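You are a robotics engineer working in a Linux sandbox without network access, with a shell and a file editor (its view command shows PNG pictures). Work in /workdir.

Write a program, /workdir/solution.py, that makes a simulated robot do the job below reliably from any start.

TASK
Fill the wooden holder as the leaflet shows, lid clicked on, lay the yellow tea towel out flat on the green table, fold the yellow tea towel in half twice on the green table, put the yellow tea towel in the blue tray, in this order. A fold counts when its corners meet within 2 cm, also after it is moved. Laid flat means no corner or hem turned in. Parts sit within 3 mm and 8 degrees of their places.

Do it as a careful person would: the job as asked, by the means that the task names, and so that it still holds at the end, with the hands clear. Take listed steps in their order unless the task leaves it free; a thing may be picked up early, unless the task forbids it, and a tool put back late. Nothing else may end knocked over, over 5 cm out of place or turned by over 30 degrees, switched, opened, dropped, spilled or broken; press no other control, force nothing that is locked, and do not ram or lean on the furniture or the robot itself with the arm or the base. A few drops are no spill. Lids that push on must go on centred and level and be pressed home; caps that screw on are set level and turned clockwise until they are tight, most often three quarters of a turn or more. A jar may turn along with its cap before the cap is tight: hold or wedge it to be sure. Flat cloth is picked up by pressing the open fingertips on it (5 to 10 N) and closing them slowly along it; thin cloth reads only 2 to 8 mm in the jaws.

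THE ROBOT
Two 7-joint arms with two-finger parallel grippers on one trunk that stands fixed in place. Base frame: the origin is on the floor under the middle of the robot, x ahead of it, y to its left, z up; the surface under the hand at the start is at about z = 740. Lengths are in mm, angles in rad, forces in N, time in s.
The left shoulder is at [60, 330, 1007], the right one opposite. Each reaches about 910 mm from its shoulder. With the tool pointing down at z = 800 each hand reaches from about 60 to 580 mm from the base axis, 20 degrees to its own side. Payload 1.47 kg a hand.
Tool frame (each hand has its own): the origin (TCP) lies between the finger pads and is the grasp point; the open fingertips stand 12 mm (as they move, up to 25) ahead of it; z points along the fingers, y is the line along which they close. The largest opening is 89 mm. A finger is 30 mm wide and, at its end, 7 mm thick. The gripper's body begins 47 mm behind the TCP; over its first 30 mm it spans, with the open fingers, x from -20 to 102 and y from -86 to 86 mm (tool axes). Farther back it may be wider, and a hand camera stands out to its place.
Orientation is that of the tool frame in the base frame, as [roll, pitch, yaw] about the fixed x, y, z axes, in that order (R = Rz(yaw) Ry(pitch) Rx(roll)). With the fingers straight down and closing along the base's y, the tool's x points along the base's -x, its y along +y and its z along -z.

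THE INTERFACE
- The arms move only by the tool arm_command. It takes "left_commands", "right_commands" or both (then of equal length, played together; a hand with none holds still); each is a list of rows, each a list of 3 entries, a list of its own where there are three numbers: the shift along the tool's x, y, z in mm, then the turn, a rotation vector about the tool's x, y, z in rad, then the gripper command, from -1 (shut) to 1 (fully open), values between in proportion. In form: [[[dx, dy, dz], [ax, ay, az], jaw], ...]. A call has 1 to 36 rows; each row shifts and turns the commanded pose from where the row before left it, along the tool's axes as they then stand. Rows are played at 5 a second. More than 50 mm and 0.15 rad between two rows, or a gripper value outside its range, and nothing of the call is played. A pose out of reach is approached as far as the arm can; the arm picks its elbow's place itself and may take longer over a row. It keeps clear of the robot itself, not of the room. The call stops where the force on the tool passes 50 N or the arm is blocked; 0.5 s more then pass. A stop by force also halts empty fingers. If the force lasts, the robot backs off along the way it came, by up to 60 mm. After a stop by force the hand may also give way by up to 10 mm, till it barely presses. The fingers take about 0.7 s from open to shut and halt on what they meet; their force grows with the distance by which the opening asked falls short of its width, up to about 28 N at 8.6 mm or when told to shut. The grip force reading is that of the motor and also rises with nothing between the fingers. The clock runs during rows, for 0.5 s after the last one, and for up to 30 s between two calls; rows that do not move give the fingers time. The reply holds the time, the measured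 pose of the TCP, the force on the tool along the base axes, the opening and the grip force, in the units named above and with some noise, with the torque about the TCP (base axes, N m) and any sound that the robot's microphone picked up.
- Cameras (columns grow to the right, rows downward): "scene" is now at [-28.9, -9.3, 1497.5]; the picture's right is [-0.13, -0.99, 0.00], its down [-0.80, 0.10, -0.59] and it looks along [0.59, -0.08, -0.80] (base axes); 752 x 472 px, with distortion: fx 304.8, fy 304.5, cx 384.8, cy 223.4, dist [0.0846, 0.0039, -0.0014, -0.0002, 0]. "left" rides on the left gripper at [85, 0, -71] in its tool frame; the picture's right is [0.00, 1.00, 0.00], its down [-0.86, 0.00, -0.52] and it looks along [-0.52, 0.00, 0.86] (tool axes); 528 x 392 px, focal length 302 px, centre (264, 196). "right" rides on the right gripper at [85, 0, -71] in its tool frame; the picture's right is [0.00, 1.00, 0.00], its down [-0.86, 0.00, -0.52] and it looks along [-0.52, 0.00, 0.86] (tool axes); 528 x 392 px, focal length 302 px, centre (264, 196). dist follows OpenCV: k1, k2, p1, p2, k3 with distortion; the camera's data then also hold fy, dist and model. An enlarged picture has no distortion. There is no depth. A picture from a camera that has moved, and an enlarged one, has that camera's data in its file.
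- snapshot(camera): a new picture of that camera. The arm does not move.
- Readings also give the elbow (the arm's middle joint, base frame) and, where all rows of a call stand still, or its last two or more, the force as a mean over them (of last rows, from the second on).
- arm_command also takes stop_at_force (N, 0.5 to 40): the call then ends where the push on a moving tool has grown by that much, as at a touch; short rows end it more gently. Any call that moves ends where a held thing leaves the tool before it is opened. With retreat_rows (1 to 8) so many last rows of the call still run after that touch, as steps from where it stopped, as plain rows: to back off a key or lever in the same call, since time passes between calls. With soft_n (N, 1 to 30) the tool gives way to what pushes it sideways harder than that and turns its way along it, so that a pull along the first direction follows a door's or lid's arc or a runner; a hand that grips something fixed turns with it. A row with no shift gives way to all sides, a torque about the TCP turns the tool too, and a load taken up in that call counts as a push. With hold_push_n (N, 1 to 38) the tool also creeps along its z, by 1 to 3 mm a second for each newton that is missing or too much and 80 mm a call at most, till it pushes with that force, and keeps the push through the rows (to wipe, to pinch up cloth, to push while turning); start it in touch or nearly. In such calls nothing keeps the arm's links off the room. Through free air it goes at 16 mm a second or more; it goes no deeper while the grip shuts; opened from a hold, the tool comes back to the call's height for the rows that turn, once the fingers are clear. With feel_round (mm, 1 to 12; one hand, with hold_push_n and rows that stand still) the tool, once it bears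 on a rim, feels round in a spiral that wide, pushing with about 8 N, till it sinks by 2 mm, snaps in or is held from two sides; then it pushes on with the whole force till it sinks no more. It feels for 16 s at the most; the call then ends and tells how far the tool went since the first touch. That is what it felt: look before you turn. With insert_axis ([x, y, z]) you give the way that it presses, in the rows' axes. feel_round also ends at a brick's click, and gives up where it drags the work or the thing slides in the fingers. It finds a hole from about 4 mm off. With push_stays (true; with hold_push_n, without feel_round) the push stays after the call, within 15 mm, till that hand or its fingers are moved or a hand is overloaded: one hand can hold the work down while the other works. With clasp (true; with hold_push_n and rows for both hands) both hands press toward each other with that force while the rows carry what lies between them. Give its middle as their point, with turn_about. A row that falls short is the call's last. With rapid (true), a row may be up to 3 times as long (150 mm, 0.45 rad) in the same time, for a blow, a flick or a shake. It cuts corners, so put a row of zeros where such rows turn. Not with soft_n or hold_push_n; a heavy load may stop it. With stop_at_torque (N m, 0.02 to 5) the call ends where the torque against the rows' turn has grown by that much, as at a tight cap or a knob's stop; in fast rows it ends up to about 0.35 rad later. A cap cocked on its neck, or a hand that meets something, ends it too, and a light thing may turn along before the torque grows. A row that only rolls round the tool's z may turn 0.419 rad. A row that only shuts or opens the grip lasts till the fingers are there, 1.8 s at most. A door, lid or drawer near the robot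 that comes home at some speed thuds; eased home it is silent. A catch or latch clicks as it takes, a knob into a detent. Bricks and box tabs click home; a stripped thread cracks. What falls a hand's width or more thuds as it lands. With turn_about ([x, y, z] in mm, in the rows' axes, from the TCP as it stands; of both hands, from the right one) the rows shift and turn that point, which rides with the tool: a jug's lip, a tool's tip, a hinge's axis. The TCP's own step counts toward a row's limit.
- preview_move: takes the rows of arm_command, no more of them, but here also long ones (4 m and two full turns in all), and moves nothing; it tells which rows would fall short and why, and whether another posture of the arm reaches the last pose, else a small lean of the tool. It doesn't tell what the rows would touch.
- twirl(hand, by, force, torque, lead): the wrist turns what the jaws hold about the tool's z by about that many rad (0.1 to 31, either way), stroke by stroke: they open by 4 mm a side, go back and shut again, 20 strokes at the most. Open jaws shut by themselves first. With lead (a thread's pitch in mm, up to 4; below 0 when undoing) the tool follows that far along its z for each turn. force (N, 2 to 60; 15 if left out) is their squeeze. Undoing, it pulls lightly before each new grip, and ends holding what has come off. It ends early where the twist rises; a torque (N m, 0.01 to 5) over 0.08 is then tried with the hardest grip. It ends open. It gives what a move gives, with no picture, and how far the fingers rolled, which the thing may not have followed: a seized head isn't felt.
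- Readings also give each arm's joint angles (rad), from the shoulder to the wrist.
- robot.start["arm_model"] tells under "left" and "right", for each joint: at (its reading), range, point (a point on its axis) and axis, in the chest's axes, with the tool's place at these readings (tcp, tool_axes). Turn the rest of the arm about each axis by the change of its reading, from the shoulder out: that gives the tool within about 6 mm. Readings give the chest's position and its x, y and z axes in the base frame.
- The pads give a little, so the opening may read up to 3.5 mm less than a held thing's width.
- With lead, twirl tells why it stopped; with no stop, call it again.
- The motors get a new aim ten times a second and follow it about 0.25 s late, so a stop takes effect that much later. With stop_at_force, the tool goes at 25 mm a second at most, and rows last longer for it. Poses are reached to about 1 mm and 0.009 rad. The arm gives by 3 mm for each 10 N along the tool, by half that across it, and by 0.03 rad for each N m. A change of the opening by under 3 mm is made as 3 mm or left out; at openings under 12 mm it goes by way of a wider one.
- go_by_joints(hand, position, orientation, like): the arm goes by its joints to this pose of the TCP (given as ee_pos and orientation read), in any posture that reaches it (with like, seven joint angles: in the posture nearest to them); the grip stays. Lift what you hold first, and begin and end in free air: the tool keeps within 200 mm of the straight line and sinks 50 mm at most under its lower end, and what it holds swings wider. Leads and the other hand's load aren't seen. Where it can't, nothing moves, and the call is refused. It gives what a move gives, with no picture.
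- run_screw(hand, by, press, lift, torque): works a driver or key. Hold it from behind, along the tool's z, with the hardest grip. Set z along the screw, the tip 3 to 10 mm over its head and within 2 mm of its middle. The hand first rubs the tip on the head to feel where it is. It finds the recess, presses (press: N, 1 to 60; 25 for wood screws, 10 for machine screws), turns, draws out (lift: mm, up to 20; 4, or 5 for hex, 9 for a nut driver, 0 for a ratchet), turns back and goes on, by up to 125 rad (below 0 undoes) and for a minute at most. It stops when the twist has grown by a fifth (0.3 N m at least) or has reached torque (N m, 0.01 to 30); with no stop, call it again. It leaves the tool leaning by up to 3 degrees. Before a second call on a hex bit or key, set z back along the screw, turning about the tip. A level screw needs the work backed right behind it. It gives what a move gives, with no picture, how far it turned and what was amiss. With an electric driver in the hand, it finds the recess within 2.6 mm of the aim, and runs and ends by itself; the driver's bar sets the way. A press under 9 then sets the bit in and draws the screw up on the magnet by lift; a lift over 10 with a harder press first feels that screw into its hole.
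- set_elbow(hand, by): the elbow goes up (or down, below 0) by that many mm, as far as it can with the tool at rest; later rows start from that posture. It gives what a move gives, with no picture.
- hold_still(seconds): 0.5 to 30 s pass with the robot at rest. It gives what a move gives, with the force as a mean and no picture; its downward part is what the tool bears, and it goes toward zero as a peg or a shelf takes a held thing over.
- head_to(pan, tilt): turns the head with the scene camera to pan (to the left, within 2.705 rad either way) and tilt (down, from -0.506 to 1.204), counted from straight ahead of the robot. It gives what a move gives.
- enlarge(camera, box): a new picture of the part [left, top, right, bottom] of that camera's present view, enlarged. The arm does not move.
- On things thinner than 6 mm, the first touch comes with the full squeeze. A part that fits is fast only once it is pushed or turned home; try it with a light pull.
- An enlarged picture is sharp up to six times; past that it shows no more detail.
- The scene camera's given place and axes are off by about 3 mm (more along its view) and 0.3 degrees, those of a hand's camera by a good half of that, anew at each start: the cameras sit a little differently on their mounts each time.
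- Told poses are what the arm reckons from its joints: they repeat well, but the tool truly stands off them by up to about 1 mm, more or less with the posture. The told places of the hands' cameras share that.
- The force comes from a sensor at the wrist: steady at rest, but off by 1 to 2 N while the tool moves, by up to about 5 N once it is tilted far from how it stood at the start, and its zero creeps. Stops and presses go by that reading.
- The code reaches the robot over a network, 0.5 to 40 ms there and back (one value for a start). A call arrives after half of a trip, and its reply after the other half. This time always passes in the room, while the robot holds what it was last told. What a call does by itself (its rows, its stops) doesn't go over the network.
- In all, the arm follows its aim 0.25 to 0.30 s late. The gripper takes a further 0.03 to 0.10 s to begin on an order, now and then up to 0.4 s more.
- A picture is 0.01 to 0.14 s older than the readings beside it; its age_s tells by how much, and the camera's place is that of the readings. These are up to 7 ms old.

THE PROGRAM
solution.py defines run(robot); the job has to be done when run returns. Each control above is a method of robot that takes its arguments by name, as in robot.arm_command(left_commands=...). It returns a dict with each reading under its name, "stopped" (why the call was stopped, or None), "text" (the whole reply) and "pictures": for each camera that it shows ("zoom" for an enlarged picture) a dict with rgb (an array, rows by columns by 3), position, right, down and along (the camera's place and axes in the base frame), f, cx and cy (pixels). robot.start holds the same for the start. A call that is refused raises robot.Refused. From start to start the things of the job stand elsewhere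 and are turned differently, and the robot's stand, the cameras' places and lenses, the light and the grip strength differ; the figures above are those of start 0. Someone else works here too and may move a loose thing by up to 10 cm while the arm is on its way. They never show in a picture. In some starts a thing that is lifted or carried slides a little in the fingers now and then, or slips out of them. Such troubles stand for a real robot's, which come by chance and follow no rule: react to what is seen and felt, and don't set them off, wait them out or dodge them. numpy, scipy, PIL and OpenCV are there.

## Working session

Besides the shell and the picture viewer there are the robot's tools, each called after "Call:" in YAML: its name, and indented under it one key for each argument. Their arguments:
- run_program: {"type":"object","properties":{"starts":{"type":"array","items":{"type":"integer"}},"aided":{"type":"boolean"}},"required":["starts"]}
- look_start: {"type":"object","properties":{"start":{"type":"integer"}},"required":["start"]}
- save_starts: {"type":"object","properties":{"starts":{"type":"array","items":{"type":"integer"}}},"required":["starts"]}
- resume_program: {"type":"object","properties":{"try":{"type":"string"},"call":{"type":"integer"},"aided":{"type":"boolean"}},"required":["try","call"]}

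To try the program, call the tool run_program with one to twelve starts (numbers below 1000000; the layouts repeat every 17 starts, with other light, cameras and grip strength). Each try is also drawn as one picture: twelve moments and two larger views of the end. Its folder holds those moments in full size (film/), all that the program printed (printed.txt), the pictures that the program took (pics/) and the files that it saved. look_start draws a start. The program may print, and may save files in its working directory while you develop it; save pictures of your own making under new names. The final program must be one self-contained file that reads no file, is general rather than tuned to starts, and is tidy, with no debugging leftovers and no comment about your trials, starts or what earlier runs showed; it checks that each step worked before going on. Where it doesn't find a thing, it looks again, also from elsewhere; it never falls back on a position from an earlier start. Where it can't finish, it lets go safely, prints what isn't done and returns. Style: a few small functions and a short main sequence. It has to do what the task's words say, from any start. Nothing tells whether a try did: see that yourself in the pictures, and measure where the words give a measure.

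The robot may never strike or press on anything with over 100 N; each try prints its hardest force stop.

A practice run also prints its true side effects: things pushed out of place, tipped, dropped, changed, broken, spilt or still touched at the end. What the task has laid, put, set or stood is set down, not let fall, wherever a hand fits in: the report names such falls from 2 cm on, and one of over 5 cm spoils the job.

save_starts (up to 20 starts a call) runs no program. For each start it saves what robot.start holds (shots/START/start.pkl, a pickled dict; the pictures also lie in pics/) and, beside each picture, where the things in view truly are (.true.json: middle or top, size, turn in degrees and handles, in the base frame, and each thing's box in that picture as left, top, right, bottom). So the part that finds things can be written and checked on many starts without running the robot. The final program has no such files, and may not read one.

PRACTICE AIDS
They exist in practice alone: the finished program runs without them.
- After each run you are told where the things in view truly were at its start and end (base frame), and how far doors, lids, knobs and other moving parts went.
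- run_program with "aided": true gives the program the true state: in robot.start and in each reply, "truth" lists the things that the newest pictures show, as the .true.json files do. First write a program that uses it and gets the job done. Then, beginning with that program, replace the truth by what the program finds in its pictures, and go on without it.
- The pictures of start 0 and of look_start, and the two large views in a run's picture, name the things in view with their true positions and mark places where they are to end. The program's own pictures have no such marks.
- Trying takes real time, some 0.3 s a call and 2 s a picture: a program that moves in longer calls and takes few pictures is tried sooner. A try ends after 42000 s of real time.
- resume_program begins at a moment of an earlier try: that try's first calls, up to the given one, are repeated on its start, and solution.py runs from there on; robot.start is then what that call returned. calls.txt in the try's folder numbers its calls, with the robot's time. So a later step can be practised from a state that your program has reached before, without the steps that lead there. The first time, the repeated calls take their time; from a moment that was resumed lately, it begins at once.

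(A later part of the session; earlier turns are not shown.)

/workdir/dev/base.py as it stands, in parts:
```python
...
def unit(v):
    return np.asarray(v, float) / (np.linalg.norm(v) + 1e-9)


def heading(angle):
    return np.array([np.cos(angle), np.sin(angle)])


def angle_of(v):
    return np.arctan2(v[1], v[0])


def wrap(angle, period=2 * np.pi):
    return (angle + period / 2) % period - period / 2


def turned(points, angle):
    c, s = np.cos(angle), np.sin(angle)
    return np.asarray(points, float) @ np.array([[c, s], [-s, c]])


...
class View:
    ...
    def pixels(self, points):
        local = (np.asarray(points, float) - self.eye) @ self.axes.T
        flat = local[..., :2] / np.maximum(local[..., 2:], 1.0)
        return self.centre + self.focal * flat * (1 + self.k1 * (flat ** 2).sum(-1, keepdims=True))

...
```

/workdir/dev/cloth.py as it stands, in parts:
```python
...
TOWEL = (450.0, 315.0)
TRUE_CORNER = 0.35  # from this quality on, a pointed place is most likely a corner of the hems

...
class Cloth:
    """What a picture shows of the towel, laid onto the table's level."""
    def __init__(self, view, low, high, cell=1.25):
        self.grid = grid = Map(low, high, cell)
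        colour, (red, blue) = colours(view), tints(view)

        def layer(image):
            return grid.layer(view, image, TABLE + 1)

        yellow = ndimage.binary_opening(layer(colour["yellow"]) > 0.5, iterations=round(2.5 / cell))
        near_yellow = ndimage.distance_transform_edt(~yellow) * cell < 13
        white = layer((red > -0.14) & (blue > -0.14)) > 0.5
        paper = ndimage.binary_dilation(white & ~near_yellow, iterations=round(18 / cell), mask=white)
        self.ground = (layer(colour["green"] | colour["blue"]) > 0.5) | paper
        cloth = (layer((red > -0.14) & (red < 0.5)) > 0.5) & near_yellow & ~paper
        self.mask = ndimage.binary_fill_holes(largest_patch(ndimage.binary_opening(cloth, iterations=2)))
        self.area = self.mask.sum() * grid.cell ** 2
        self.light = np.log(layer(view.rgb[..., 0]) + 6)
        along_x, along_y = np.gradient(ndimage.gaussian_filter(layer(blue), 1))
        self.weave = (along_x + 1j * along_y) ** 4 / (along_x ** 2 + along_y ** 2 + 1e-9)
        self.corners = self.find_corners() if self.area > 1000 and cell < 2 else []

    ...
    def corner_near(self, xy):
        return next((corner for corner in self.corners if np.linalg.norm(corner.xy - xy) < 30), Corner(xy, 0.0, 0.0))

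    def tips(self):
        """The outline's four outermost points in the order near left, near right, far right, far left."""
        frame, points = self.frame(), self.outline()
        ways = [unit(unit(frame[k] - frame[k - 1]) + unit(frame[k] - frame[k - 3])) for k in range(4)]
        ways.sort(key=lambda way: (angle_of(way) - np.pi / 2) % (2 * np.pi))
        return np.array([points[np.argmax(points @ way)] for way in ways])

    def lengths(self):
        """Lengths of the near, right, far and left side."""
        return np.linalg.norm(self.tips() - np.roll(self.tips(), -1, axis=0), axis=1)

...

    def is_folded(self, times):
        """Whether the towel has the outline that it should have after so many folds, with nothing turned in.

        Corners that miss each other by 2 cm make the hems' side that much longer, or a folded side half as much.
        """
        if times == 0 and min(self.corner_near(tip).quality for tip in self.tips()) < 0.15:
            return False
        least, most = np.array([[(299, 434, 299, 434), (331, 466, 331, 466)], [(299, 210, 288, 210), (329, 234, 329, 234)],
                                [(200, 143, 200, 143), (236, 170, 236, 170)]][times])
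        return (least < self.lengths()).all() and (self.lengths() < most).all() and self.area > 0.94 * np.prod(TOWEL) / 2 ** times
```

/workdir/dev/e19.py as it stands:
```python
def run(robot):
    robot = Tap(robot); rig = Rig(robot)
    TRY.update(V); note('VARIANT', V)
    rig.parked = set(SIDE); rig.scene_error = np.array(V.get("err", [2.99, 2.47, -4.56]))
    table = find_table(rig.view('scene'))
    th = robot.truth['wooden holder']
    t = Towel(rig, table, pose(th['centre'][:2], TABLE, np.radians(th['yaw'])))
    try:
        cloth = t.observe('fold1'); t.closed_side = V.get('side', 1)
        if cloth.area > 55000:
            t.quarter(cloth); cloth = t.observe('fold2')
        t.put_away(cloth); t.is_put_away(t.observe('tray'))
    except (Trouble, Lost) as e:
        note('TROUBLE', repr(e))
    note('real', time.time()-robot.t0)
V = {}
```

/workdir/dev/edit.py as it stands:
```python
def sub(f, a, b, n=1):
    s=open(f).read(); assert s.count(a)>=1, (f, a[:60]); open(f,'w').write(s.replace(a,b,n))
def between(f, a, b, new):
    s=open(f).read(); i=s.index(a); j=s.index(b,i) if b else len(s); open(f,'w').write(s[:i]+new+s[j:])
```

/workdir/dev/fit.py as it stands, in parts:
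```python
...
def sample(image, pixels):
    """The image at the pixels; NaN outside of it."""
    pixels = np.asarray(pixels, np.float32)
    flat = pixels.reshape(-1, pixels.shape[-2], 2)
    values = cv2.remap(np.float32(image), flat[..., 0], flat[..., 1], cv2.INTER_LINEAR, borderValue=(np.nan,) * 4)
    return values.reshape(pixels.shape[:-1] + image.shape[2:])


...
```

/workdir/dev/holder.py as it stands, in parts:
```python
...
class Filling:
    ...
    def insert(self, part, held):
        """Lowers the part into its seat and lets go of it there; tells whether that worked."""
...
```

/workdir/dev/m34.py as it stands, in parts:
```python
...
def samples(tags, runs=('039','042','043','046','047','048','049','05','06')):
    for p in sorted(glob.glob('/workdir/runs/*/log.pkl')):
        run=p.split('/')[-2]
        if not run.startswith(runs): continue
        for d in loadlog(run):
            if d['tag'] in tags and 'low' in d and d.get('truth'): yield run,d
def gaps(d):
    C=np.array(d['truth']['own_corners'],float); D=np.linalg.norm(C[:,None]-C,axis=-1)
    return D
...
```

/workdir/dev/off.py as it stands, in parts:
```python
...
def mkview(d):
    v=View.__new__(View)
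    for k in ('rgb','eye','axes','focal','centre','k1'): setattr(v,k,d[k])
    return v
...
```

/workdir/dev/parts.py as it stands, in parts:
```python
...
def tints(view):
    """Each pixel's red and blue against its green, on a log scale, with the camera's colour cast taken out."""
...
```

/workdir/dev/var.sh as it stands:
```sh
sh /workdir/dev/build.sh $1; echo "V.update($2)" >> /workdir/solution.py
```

View /workdir/view/m.png

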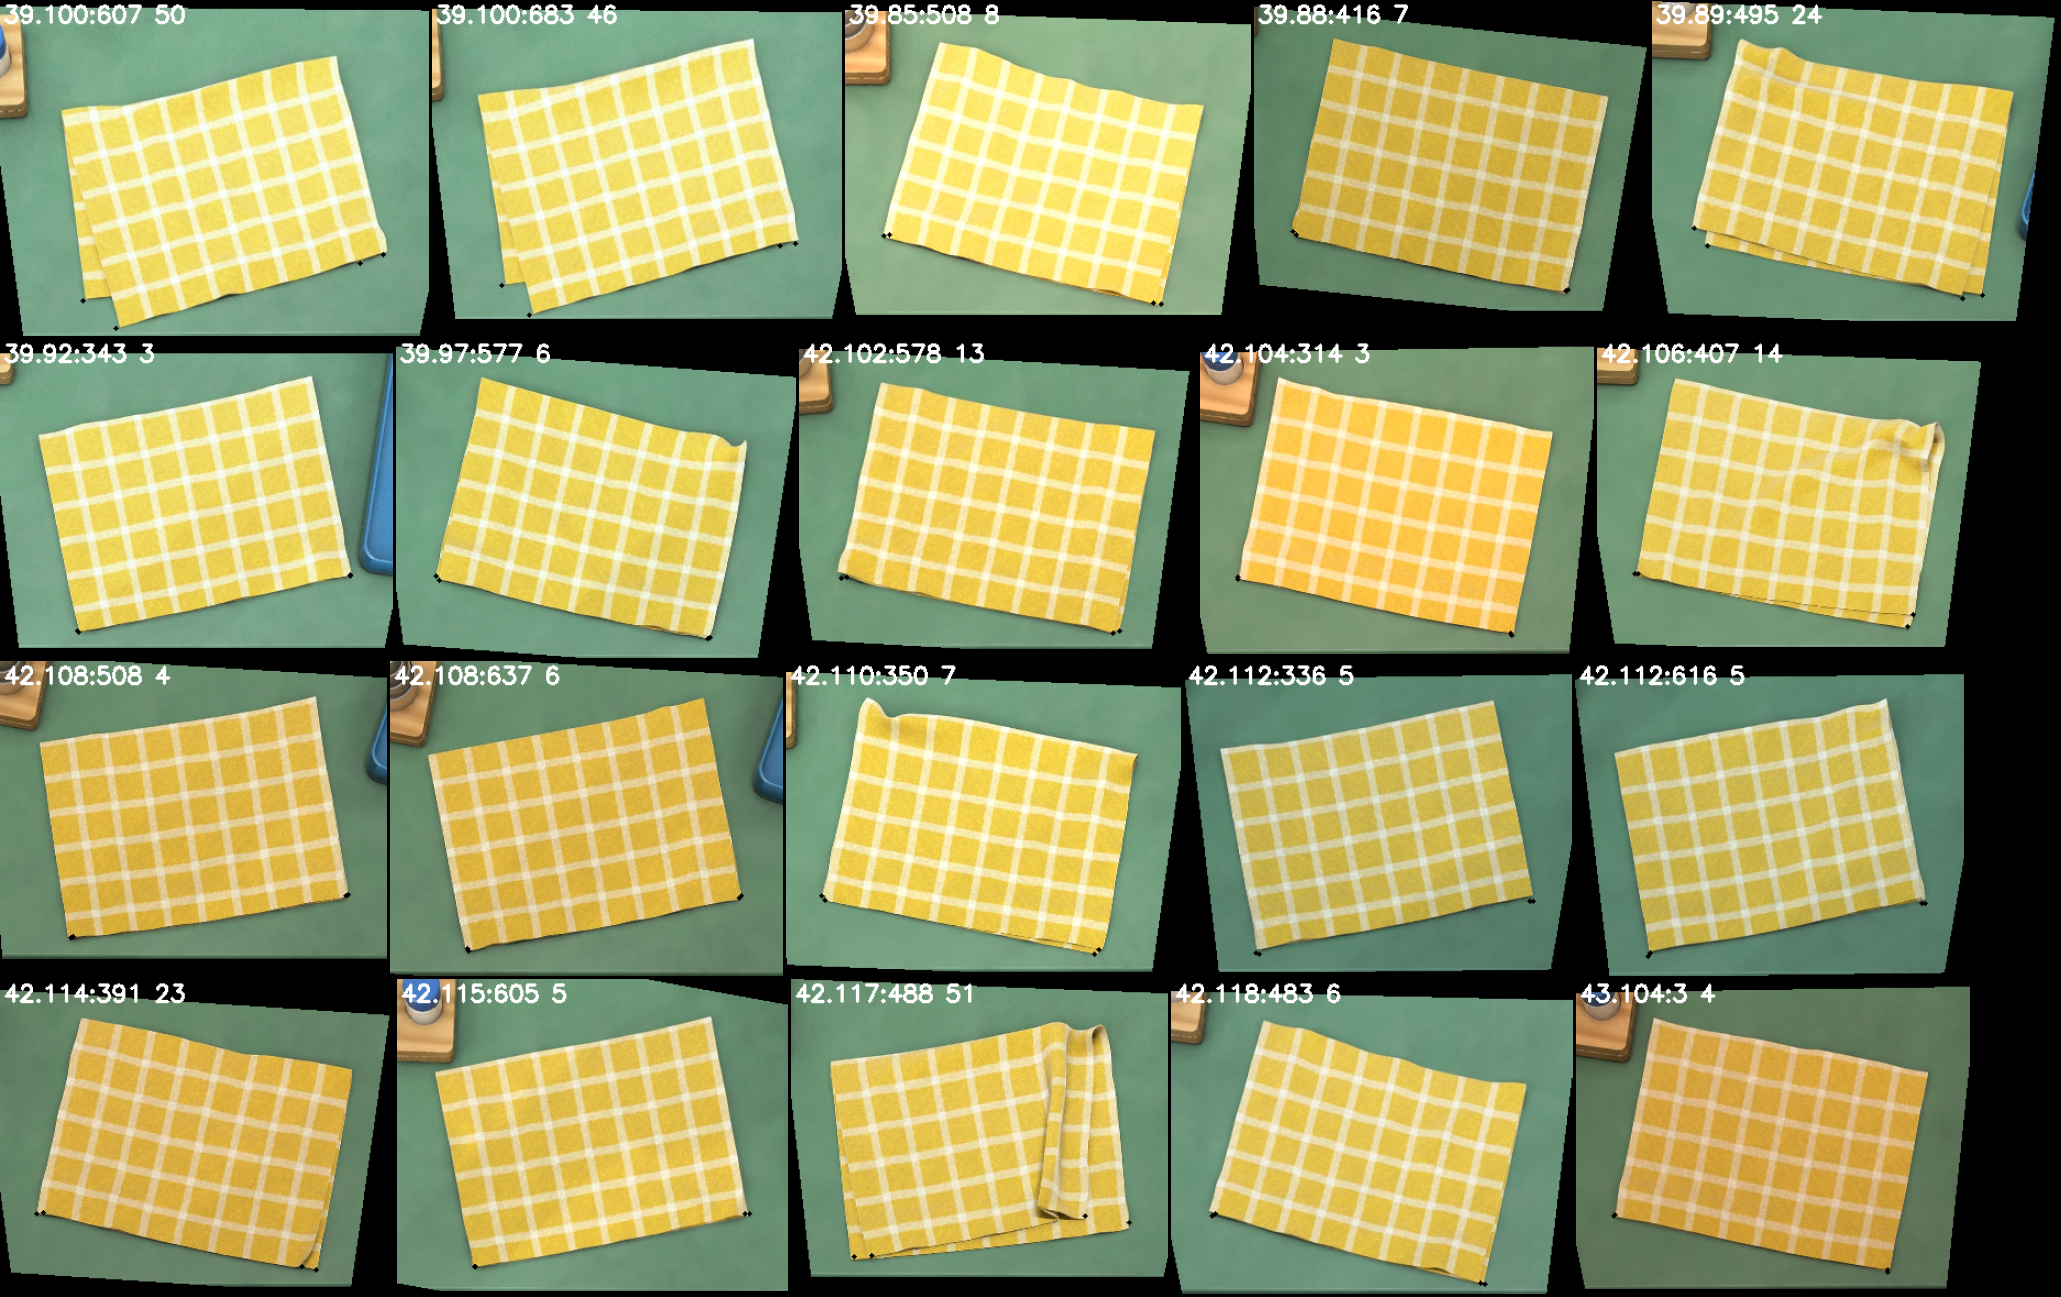

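```bash
cd /workdir/dev; sed -n 1,103p fit.py | grep -n -A22 "class Map"; grep -n -A14 "def tints" fit.py parts.py holder.py | cut -d- -f3-; cat > /tmp/ed6.py <<'EOF'
import sys; sys.path.insert(0,'/workdir/dev')
from edit import *
f='/workdir/dev/cloth.py'
sub(f,"TRUE_CORNER =","CHECK = 45.0  # the white stripes' pitch; the first ones run half of that from the hems\nTRUE_CORNER =")
sub(f,'''        along_x, along_y = np.gradient(ndimage.gaussian_filter(layer(blue), 1))''','''        self.stripes = ndimage.gaussian_filter(layer(blue), 1)
        along_x, along_y = np.gradient(self.stripes)''')
sub(f,'''    def is_folded(self, times):''','''    def stagger(self, tip, inward):
        """How far lower layers stand out from under the top one at a corner. The check tells where the top one ends."""
        near = self.mask & (np.linalg.norm(self.grid.xy - tip - 70 * heading(inward), axis=-1) < 50)
        turn = inward - np.pi / 4 + wrap(np.angle(self.weave[near].sum()) / 4 - inward + np.pi / 4, np.pi / 2)
        local = turned(self.grid.xy - tip, -turn)
        brink = local[self.mask & (np.linalg.norm(local, axis=-1) < 45)].min(0)
        patch = self.mask & (abs(local - brink - 12 - CHECK) < CHECK).all(-1)
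        white = self.stripes[patch] - self.stripes[patch].mean()
        phases = white @ np.exp(2j * np.pi * (local[patch] - brink - CHECK / 2) / CHECK)
        self.dbg = abs(phases) / (white.std() * len(white))
        return wrap(np.angle(phases) * CHECK / (2 * np.pi) - 12, CHECK) + 12

    def wrinkles(self):
        """The area that is shaded by creases."""
        inner = ndimage.distance_transform_edt(self.mask) * self.grid.cell > 12
        shade = ndimage.grey_closing(ndimage.gaussian_filter(self.light, 0.7), 11) - ndimage.gaussian_filter(self.light, 0.7)
        return [(shade[inner] > t).sum() * self.grid.cell ** 2 for t in (0.08, 0.12, 0.2)]

    def is_folded(self, times):''')
EOF
python3 /tmp/ed6.py; cat > m35.py <<'EOF'
from m34 import *
for run,d in samples([sys.argv[1]]):
    v=mkview(d); c=Cloth(v,d['low'],d['high']); D=gaps(d); C=np.array(d['truth']['own_corners'],float)
    if sys.argv[1]=='fold1' and c.area<55000: continue
    T=c.tips(); out=[]
    for k in (0,1) if sys.argv[1]=='fold1' else [np.linalg.norm(T-C.mean(0)[:2],axis=1).argmin()]:
        j=np.linalg.norm(C[:,:2]-T[k],axis=1).argmin()
        gap=np.sort(D[j])[1] if sys.argv[1]=='fold1' else D.max()
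        s=c.stagger(T[k],angle_of(unit(T[k-1]-T[k])+unit(T[k-3]-T[k])))
        out+=[f'| true {gap:3.0f} est {np.linalg.norm(s):3.0f}',s.round(),c.dbg,'q%.2f'%c.corner_near(T[k]).quality]
    print(run,d['n'],*out,np.round(c.wrinkles()), c.lengths().round() if sys.argv[1]!='fold1' else '')
EOF
python3 m35.py fold1; python3 m35.py fold2; python3 m35.py tray
```

```text
parts.py:9:def tints(view):
    """Each pixel's red and blue against its green, on a log scale, with the camera's colour cast taken out."""
    logs = np.log(cv2.GaussianBlur(view.rgb.astype(np.float32), (0, 0), 0.7) + 6)
    tint = logs[..., [0, 2]] - logs[..., [1]]
    table = (abs(tint - TABLE_TINT) < 0.16).all(-1)
    if table.mean() > 0.05:
        tint += TABLE_TINT - np.median(tint[table], axis=0)
    return tint[..., 0], tint[..., 1]


def colours(view):
    """Masks of the picture by kind of colour."""
    red, blue = tints(view)
    return {"green": (red < -0.14) & (blue < 0.05), "red": red > 0.55, "blue": (red < -0.15) & (blue > 0.15),
            "warm": (red > 0) & (red < 0.5) & (blue < -0.22), "reddish": red > 0.05,
039_start100 607 | true  50 est  32 [30. 10.] [0.35 0.31] q0.39 | true  29 est  23 [13. 19.] [0.32 0.35] q0.57 [23.  0.  0.] 
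039_start100 683 | true  46 est  31 [31.  2.] [0.34 0.32] q0.39 | true  18 est  20 [ 2. 19.] [0.26 0.33] q0.63 [0. 0. 0.] 
039_start85 508 | true   6 est  23 [20. 12.] [0.34 0.27] q0.75 | true   8 est  22 [12. 18.] [0.31 0.35] q0.82 [0. 0. 0.] 
039_start88 416 | true   7 est  18 [15. 11.] [0.34 0.33] q0.77 | true   6 est  21 [10. 19.] [0.32 0.35] q0.76 [0. 0. 0.] 
039_start89 495 | true  24 est  31 [19. 24.] [0.31 0.32] q0.05 | true  24 est  32 [10. 30.] [0.33 0.34] q0.35 [373. 248. 155.] 
039_start92 343 | true   2 est  11 [11. -0.] [0.33 0.31] q0.73 | true   3 est  19 [-0. 19.] [0.31 0.34] q0.62 [0. 0. 0.] 
039_start97 577 | true   6 est  19 [15. 11.] [0.34 0.31] q0.84 | true   4 est  22 [12. 19.] [0.28 0.35] q0.67 [0. 0. 0.] 
042_start102 578 | true  13 est  25 [21. 13.] [0.34 0.29] q0.50 | true   8 est  21 [12. 17.] [0.32 0.35] q0.79 [0. 0. 0.] 
042_start104 314 | true   3 est  21 [20.  3.] [0.33 0.27] q0.76 | true   3 est  11 [ 1. 11.] [0.28 0.34] q0.76 [0. 0. 0.] 
042_start106 407 | true   9 est  10 [10.  2.] [0.3  0.33] q0.68 | true  14 est  25 [16. 19.] [0.31 0.32] q0.51 [312. 194. 108.] 
042_start108 508 | true   3 est  12 [12. -0.] [0.33 0.31] q0.73 | true   4 est  22 [ 3. 22.] [0.32 0.34] q0.75 [0. 0. 0.] 
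042_start108 637 | true   6 est  22 [20. 10.] [0.35 0.3 ] q0.76 | true   4 est  17 [11. 13.] [0.33 0.34] q0.83 [0. 0. 0.] 
042_start110 350 | true   6 est  23 [23.  2.] [0.35 0.31] q0.77 | true   7 est  14 [ 7. 12.] [0.3  0.34] q0.45 [3. 0. 0.] 
042_start112 336 | true   5 est  22 [22. -0.] [0.33 0.25] q0.72 | true   4 est  11 [ 3. 10.] [0.32 0.34] q0.73 [3. 0. 0.] 
042_start112 616 | true   5 est  11 [11. -0.] [0.33 0.29] q0.73 | true   5 est  22 [ 4. 22.] [0.31 0.33] q0.72 [0. 0. 0.] 
042_start114 391 | true   7 est  22 [19. 11.] [0.34 0.3 ] q0.71 | true  23 est  20 [10. 17.] [0.33 0.32] q0.38 [27. 16.  9.] 
042_start115 605 | true   3 est  11 [11.  1.] [0.33 0.33] q0.70 | true   5 est  20 [ 2. 19.] [0.31 0.34] q0.70 [0. 0. 0.] 
042_start117 488 | true  20 est  29 [28.  6.] [0.34 0.27] q0.62 | true  51 est  28 [15. 23.] [0.23 0.22] q0.64 [3175. 2148. 1089.] 
042_start118 483 | true   5 est  23 [20. 10.] [0.33 0.31] q0.74 | true   6 est  20 [12. 16.] [0.3  0.34] q0.68 [0. 0. 0.] 
043_start104 3 | true   2 est  21 [21.  3.] [0.33 0.26] q0.69 | true   4 est  10 [ 2. 10.] [0.29 0.34] q0.72 [0. 0. 0.] 
039_start85 540 | true  33 est  33 [17. 28.] [0.33 0.34] q0.24 [156. 100.  47.] [224. 158. 222. 181.]
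039_start88 448 | true  14 est  25 [10. 23.] [0.32 0.34] q0.77 [0. 0. 0.] [228. 160. 226. 166.]
039_start92 375 | true  16 est  16 [16. -1.] [0.35 0.35] q0.55 [0. 0. 0.] [222. 167. 225. 159.]
039_start97 609 | true  15 est  28 [ 8. 27.] [0.32 0.34] q0.38 [0. 0. 0.] [222. 162. 211. 149.]
042_start102 608 | true  41 est  12 [11.  6.] [0.38 0.2 ] q0.23 [622. 488. 288.] [216. 157. 211. 196.]
042_start104 344 | true   9 est  15 [ 0. 15.] [0.34 0.35] q0.38 [0. 0. 0.] [224. 161. 224. 165.]
042_start106 437 | true  43 est  12 [ 1. 12.] [0.2  0.31] q0.06 [828. 734. 603.] [206. 156. 221. 196.]
042_start108 538 | true  35 est   8 [-8. -0.] [0.29 0.29] q0.06 [444. 327. 186.] [212. 189. 226. 156.]
042_start108 667 | true  21 est  12 [-6. 10.] [0.37 0.31] q0.09 [273. 228. 186.] [220. 180. 226. 140.]
042_start110 380 | true  17 est  16 [ 3. 16.] [0.34 0.34] q0.53 [0. 0. 0.] [226. 163. 211. 167.]
042_start112 366 | true  16 est  25 [24. -2.] [0.32 0.34] q0.45 [31.  3.  0.] [228. 164. 228. 140.]
042_start112 646 | true  18 est  13 [13. -0.] [0.34 0.35] q0.70 [0. 0. 0.] [221. 166. 224. 158.]
042_start114 421 | true  30 est  28 [10. 26.] [0.33 0.3 ] q0.08 [414. 353. 286.] [223. 143. 222. 168.]
042_start115 635 | true  13 est  16 [16. -0.] [0.34 0.35] q0.57 [0. 0. 0.] [222. 152. 228. 158.]
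042_start117 518 | true  40 est  31 [31. -2.] [0.32 0.29] q0.31 [309. 206. 103.] [221. 169. 215. 164.]
042_start118 513 | true  30 est  31 [13. 28.] [0.33 0.33] q0.23 [258. 180. 108.] [220. 146. 216. 182.]
043_start104 43 | true  10 est  16 [-1. 16.] [0.34 0.34] q0.36 [0. 0. 0.] [226. 160. 222. 167.]
039_start85 564 | true  50 est  23 [18. 14.] [0.25 0.28] q0.31 [820. 698. 494.] [124. 216.  79. 213.]
039_start88 472 | true  15 est  14 [13. -5.] [0.24 0.35] q0.08 [1741. 1217.  734.] [128. 210. 143. 203.]
039_start92 399 | true  12 est  17 [17.  3.] [0.28 0.14] q0.54 [603. 164.   0.] [141. 204. 106. 206.]
039_start97 633 | true  12 est  34 [ 6. 34.] [0.15 0.28] q0.12 [1212.  755.  433.] [136. 205. 127. 187.]
042_start104 366 | true  14 est  17 [-9. 14.] [0.24 0.27] q0.55 [414. 292. 198.] [127. 231. 149. 223.]
042_start110 402 | true  28 est  42 [34. 25.] [0.25 0.26] q0.29 [31. 27. 23.] [162. 201. 134. 220.]
042_start112 668 | true  55 est  22 [19. 11.] [0.32 0.29] q0.31 [117. 106.  97.] [153. 228. 124. 224.]
042_start115 657 | true  42 est  23 [21.  7.] [0.33 0.34] q0.72 [398. 230. 128.] [135. 233.  77. 230.]
042_start117 540 | true  46 est  10 [-2. 10.] [0.31 0.24] q0.27 [870. 603. 336.] [126. 245. 126. 238.]
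043_start104 70 | true  39 est   4 [4. 1.] [0.38 0.25] q0.23 [2411. 1747. 1362.] [137. 172. 180. 264.]
046_start104 28 | true  11 est  29 [ 9. 28.] [0.32 0.17] q0.24 [272. 242. 194.] [203.  73. 230. 171.]
047_start104 31 | true  29 est  34 [25. 23.] [0.35 0.25] q0.07 [652. 273.  64.] [217. 123. 216. 162.]
048_start104 26 | true  15 est  22 [13. 18.] [0.33 0.35] q0.15 [436. 222. 161.] [218. 118. 230. 164.]
```

```bash
cd /workdir/dev; cat > m36.py <<'EOF'
from m34 import *
from scipy.signal import find_peaks
n=0
for run,d in samples(['observe'],('042','039')):
    if d['truth']['lies_open']<0.985: continue
    v=mkview(d); C=np.array(d['truth']['own_corners'],float)
    if C[:,2].min()<738: continue
    blue=tints(v)[1]; out=[]
    L=np.linalg.norm(C[0]-C[1])
    for a,b,c,e in ((0,1,3,2),(0,3,1,2)):
        length=450 if np.linalg.norm(C[a]-C[b])>400 else 315
        s=np.arange(0,length,1.)/length; prof=0
        for t in np.linspace(.1,.9,40):
            P=(1-t)*(C[a]+np.outer(s,C[b]-C[a]))+t*(C[c]+np.outer(s,C[e]-C[c]))
            prof=prof+sample(blue,v.pixels(P))
        pk=find_peaks(ndimage.gaussian_filter1d(prof,2),prominence=np.ptp(prof[8:-8])*.3)[0]
        out+=[length,pk.tolist()]
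    print(run,d['n'],*out); n+=1
    if n>13: break
EOF
python3 m36.py
```

```text
039_start85 484 315 [44, 83, 123, 164, 203, 242, 281] 450 [32, 71, 110, 149, 188, 227, 267, 306, 345, 384, 423]
039_start88 392 315 [40, 80, 120, 161, 201, 240, 280] 450 [28, 67, 107, 147, 187, 226, 266, 306, 346, 386, 425]
039_start89 471 315 [41, 80, 120, 161, 201, 240, 280] 450 [34, 73, 112, 152, 191, 231, 271, 310, 350, 389, 427]
039_start92 319 315 [43, 83, 122, 162, 202, 241, 281] 450 [24, 66, 106, 145, 186, 226, 267, 306, 347, 387, 426]
039_start97 553 315 [42, 81, 121, 161, 201, 241, 279] 450 [30, 69, 109, 149, 188, 228, 267, 307, 347, 386, 425]
039_start98 367 315 [43, 82, 122, 162, 202, 241, 280] 450 [28, 68, 109, 148, 188, 228, 268, 308, 347, 386, 426]
039_start98 416 315 [44, 83, 122, 163, 203, 243, 283] 450 [31, 69, 109, 149, 190, 230, 270, 311, 351, 391, 431]
039_start98 514 315 [43, 82, 121, 161, 201, 242, 281] 450 [33, 71, 112, 152, 192, 232, 272, 313, 353, 393, 433]
039_start98 563 315 [41, 81, 121, 161, 201, 240, 280] 450 [27, 68, 108, 148, 188, 228, 269, 309, 349, 389, 428]
042_start102 554 315 [42, 82, 121, 161, 201, 241, 280] 450 [34, 73, 113, 153, 193, 232, 272, 311, 350, 387, 426]
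042_start103 369 315 [43, 83, 121, 161, 200, 240, 278] 450 [30, 68, 106, 146, 185, 225, 265, 305, 345, 385, 424]
042_start104 290 315 [44, 83, 122, 163, 202, 242, 281] 450 [32, 70, 110, 149, 189, 228, 268, 307, 347, 387, 427]
042_start108 615 315 [42, 82, 121, 162, 201, 241, 280] 450 [29, 69, 109, 149, 189, 230, 269, 308, 349, 387, 427]
042_start112 312 315 [44, 82, 122, 162, 201, 240, 279] 450 [29, 67, 107, 146, 185, 224, 264, 303, 343, 382, 421]
```

```bash
cd /workdir/dev; cat > m37.py <<'EOF'
from m34 import *
for run,d in samples([sys.argv[1]],tuple(sys.argv[2:]) or ('039','042','043')):
    v=mkview(d); c=Cloth(v,d['low'],d['high']); D=gaps(d); C=np.array(d['truth']['own_corners'],float)
    T=c.tips(); k=np.linalg.norm(T-C.mean(0)[:2],axis=1).argmin()
    if k>1: continue
    u=unit(T[3-k]-T[k]); w=unit(T[1-k]-T[k])   # inward across (toward the crease), inward along
    order=np.argsort(C[:,2]); R=C[order]
    print(run,d['n'],'LR'[k],'gap %2.0f'%D.max(),' '.join(f"[{j}: {(r[:2]-T[k])@u:4.0f} {(r[:2]-T[k])@w:4.0f} z{r[2]-740:.0f}]" for j,r in zip(order,R)), c.lengths().round())
EOF
python3 m37.py fold2; grep -h "RIDGE" ../runs/039_*/notes.txt ../runs/042_*/notes.txt | cut -c1-90
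```

```text
039_start85 540 L gap 33 [2:    1   -3 z1] [0:   32  -13 z3] [1:   17   -7 z3] [3:   29   -8 z3] [224. 158. 222. 181.]
039_start88 448 L gap 14 [1:   13   -4 z1] [2:    3   -2 z3] [3:    1   -1 z5] [0:    2   -3 z9] [228. 160. 226. 166.]
039_start92 375 R gap 16 [0:   -3    4 z1] [3:   11   -3 z1] [1:   -2    1 z2] [2:    2   -1 z4] [222. 167. 225. 159.]
039_start97 609 L gap 15 [1:   10   -3 z1] [2:   -2   -1 z4] [3:   -4    1 z6] [0:    1   -3 z9] [222. 162. 211. 149.]
042_start102 608 L gap 41 [0:   38  -10 z1] [2:   -1   -1 z1] [3:   33   -7 z6] [1:   32  -12 z8] [216. 157. 211. 196.]
042_start104 344 L gap  9 [3:    6   -6 z1] [0:   -1   -3 z2] [1:   -3   -4 z3] [2:    0   -2 z5] [224. 161. 224. 165.]
042_start106 437 L gap 43 [0:   36  -23 z1] [1:    2   -3 z1] [2:   40  -19 z1] [3:   32  -17 z5] [206. 156. 221. 196.]
042_start108 538 R gap 35 [3:   32  -15 z1] [0:    1   -1 z4] [1:   29  -17 z8] [2:   30  -19 z9] [212. 189. 226. 156.]
042_start108 667 R gap 21 [2:    2   -1 z1] [1:   22   -6 z3] [3:   17   -9 z5] [0:   17  -11 z10] [220. 180. 226. 140.]
042_start110 380 L gap 17 [0:   -3   -1 z1] [3:   13   -7 z1] [1:   -1   -5 z4] [2:    1   -3 z6] [226. 163. 211. 167.]
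042_start112 366 R gap 16 [1:  -11   12 z1] [2:   -0    1 z1] [0:  -13    2 z2] [3:   -8   -1 z5] [228. 164. 228. 140.]
042_start112 646 R gap 18 [0:   -7   -2 z1] [3:    7   -4 z1] [1:   -9    4 z3] [2:   -8   -1 z4] [221. 166. 224. 158.]
042_start114 421 L gap 30 [0:    8   -5 z2] [3:    2   -0 z3] [2:   -3   -2 z7] [1:   22   -8 z23] [223. 143. 222. 168.]
042_start115 635 R gap 13 [3:   13   -2 z1] [0:    0   -1 z2] [1:    1   -2 z4] [2:    6   -3 z5] [222. 152. 228. 158.]
042_start117 518 R gap 40 [3:   -0   27 z1] [0:   11   -2 z3] [1:    4    0 z3] [2:   24   -4 z5] [221. 169. 215. 164.]
042_start118 513 L gap 30 [0:   27   -8 z1] [2:   -2    0 z1] [3:   25   -3 z2] [1:   15   -5 z4] [220. 146. 216. 182.]
043_start104 43 L gap 10 [3:    8   -5 z1] [0:   -1   -3 z2] [1:   -2   -4 z3] [2:    2   -2 z5] [226. 160. 222. 167.]
[526 977s] RIDGE left seen [135.5 123.5] [121.  119.5] true [-119.  122.  136. -116.] w 3.
[434 843s] RIDGE left seen [118.5 108. ] [121.5 119.5] true [ 117. -103. -107.  115.] w 4.
[361 630s] RIDGE right seen [122.5 118.5] [126.  125.5] true [-120.  116.  114. -117.] w 3
[595 1158s] RIDGE left seen [124.  119.5] [120.5 121. ] true [ 118. -103. -114.  116.] w 6
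[594 1093s] RIDGE left true [-118.  120.  145. -115.] w 4.0 4.4
[330 565s] RIDGE left true [-117.  117.  115. -108.] w 4.1 5.1
[423 827s] RIDGE left true [ 113. -135. -117.  117.] w 4.7 3.9
[524 1028s] RIDGE right true [-131.  118.  120. -126.] w 12.5 4.8
[653 1328s] RIDGE right true [ 111. -123. -137.  112.] w 4.0 6.8
[366 651s] RIDGE left true [-119.  117.  119. -100.] w 4.0 4.0
[352 601s] RIDGE right true [ 121. -120. -123.  117.] w 4.9 4.9
[632 1264s] RIDGE right true [-104.  118.  119.  -98.] w 4.5 5.9
[407 776s] RIDGE left true [-119.   94.  117. -117.] w 4.0 3.6
[621 1260s] RIDGE right true [-123.  121.  119. -117.] w 6.8 4.4
[504 1043s] RIDGE right true [-118.  115.   94.  -70.] w 4.8 5.2
[499 952s] RIDGE left true [-114.  122.  136. -109.] w 4.3 4.3
```

```bash
cd /workdir/dev; wc -l base.py fit.py parts.py holder.py cloth.py towel.py dbg.py e5.py e19.py build.sh var.sh; cat build.sh var.sh e5.py; cat dbg.py
```

```text
  261 base.py
  103 fit.py
  260 parts.py
  412 holder.py
  193 cloth.py
  581 towel.py
   62 dbg.py
   21 e5.py
   16 e19.py
    1 build.sh
    1 var.sh
 1911 total
cd /workdir/dev; cat base.py fit.py parts.py holder.py cloth.py towel.py dbg.py $1 > ../solution.py; python3 -m py_compile ../solution.py
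sh /workdir/dev/build.sh $1; echo "V.update($2)" >> /workdir/solution.py
def run(robot):
    robot = Tap(robot); rig = Rig(robot)
    rig.clear_hands()
    table = rig.seek(find_table, "green table")[1]
    f = Filling(rig, table)
    try:
        f.fill()
    except Trouble as e:
        note('TROUBLE', e); print(e); return
    note('PART1 DONE real', time.time()-robot.t0, 'scene error', rig.scene_error, 'holder', f.holder, f.doubtful)
    rig.clear_hands()
    table = rig.seek(find_table, "green table")[1]
    t = Towel(rig, table, f.holder)
    TRY['limit'] = robot.t + 1200
    TRY['deep'] = int(RNG.choice([47, 54])); note('VARIANT', TRY['deep'])
    try:
        t.tidy()
    except Trouble as e:
        note('TROUBLE', e); print(e)
    rig.clear_hands()
    note('real', time.time()-robot.t0)

# ---- development helpers
import pickle, time, os
np.set_printoptions(precision=2, suppress=True, linewidth=200)
TAP = None; LOG = []
class Tap:
    """Wraps the robot: keeps the truth."""
    def __init__(s, robot):
        global TAP
        TAP = s
        s._r = robot; s.start = robot.start; s.Refused = robot.Refused; s.truth = {}; s.n = 0; s.last = None; s.t0 = time.time(); s.t = 0
        s._note(robot.start)
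    def _note(s, r):
        for t in r.get('truth') or []: s.truth[t['name']] = t
        s.last = r; s.t = r.get('time', s.t)
        return r
    def __getattr__(s, name):
        def f(**kw):
            r = getattr(s._r, name)(**kw); s.n += 1
            if 'sound' in r.get('text', '') or 'heard' in r.get('text', ''): note('SOUND', [l for l in r['text'].split('\n') if 'sound' in l or 'heard' in l])
            return s._note(r)
        return f
def note(*a):
    with open('notes.txt', 'a') as f:
        print(f'[{TAP.n} {TAP.t:.0f}s]', *[round(float(x), 2) if isinstance(x, (float, np.floating)) else x for x in a], file=f)
def keep(tag, v, **kw):
    with open('log.pkl', 'ab') as f:
        pickle.dump(dict(tag=tag, n=TAP.n, **(vars(v) if v is not None else {}), **kw), f)
def show(g, tag, h):
    r = g.state
    note(f"{tag} {h[0]} {np.round(g.pose(h)[:3],1).tolist()} {np.round(g.pose(h)[3:],2).tolist()} F={r[h+'_contact_force']} w={r[h+'_grip_width']} {'STOP '+r['stopped'][:70] if r['stopped'] else ''}")
def towel_state():
    t = TAP.truth.get('yellow tea towel')
    if not t: return ()
    C = np.array(t['own_corners'])
    return (C.astype(int).tolist(), 'open', t['lies_open'], 'top', t['top_z'], 'sides', np.linalg.norm(C - np.roll(C, -1, 0), axis=1).round(), 'diag', np.linalg.norm(C[:2] - C[2:], axis=1).round())
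def towel_note(tag, view, cloth):
    note(tag.upper(), 'area', round(cloth.area / 1000), cloth.lengths().round(), [round(float(c.quality), 2) for c in cloth.corners[:5]], *towel_state())
    keep(tag, view, truth=TAP.truth.get('yellow tea towel'), low=cloth.grid.low, high=cloth.grid.xy[-1, -1])
def hold_note(h):
    note('HOLD', 'hem' if h.poses else 'loose', 'same' if h.same_face else 'flip', ''.join(k[0] for k in h.cornered) or '-', h.worth,
         *[f"{k[0]}{s.quality:.1f} {s.xy.round().tolist()} {true_miss(s.xy)}" for k, s in h.spots.items()], *[p[3:] for p in (h.poses or {}).values()])
def towel_peek(rig, tag, *a, view=None):
    v = view or rig.view('scene')
    note('  ' + tag, *a, *towel_state())
    keep('peek ' + tag, v, truth=TAP.truth.get('yellow tea towel'))
def towel_close(rig, tag, xy, *a):
    v = rig.view('scene')
    note('  ' + tag, *a, *towel_state())
    keep('close ' + tag, rig.close_view('scene', v, prism(box(340, 340) + xy[:2], TABLE, TABLE + 120)), truth=TAP.truth.get('yellow tea towel'))
def true_miss(xy):
    t = TAP.truth.get('yellow tea towel')
    return 'miss %d' % np.linalg.norm(np.array(t['own_corners'])[:, :2] - xy, axis=1).min() if t else ''
def ridge_note(t, near, tag):
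    T = TAP.truth.get('yellow tea towel'); d = None
    if T:
        t.rig.view('scene'); C = np.array(TAP.truth['yellow tea towel']['own_corners'], float)
        d = (C[:, :2] - t.tips(near)[:2]) @ heading(t.edge()[3] + np.pi / 2)
    note('RIDGE', tag, 'true', None if d is None else d.round(), 'w', t.rig.width(near), t.rig.width(OTHER[near]))
def hand_close(rig, hand, tag, p):
    v = rig.view(hand); keep('hand ' + tag, v); keep('close ' + tag, rig.close_view('scene', rig.view('scene'), prism(box(400, 400) + p[:2] + [80, 0], TABLE, TABLE + 60)))
    note('  ' + tag, *towel_state())
```

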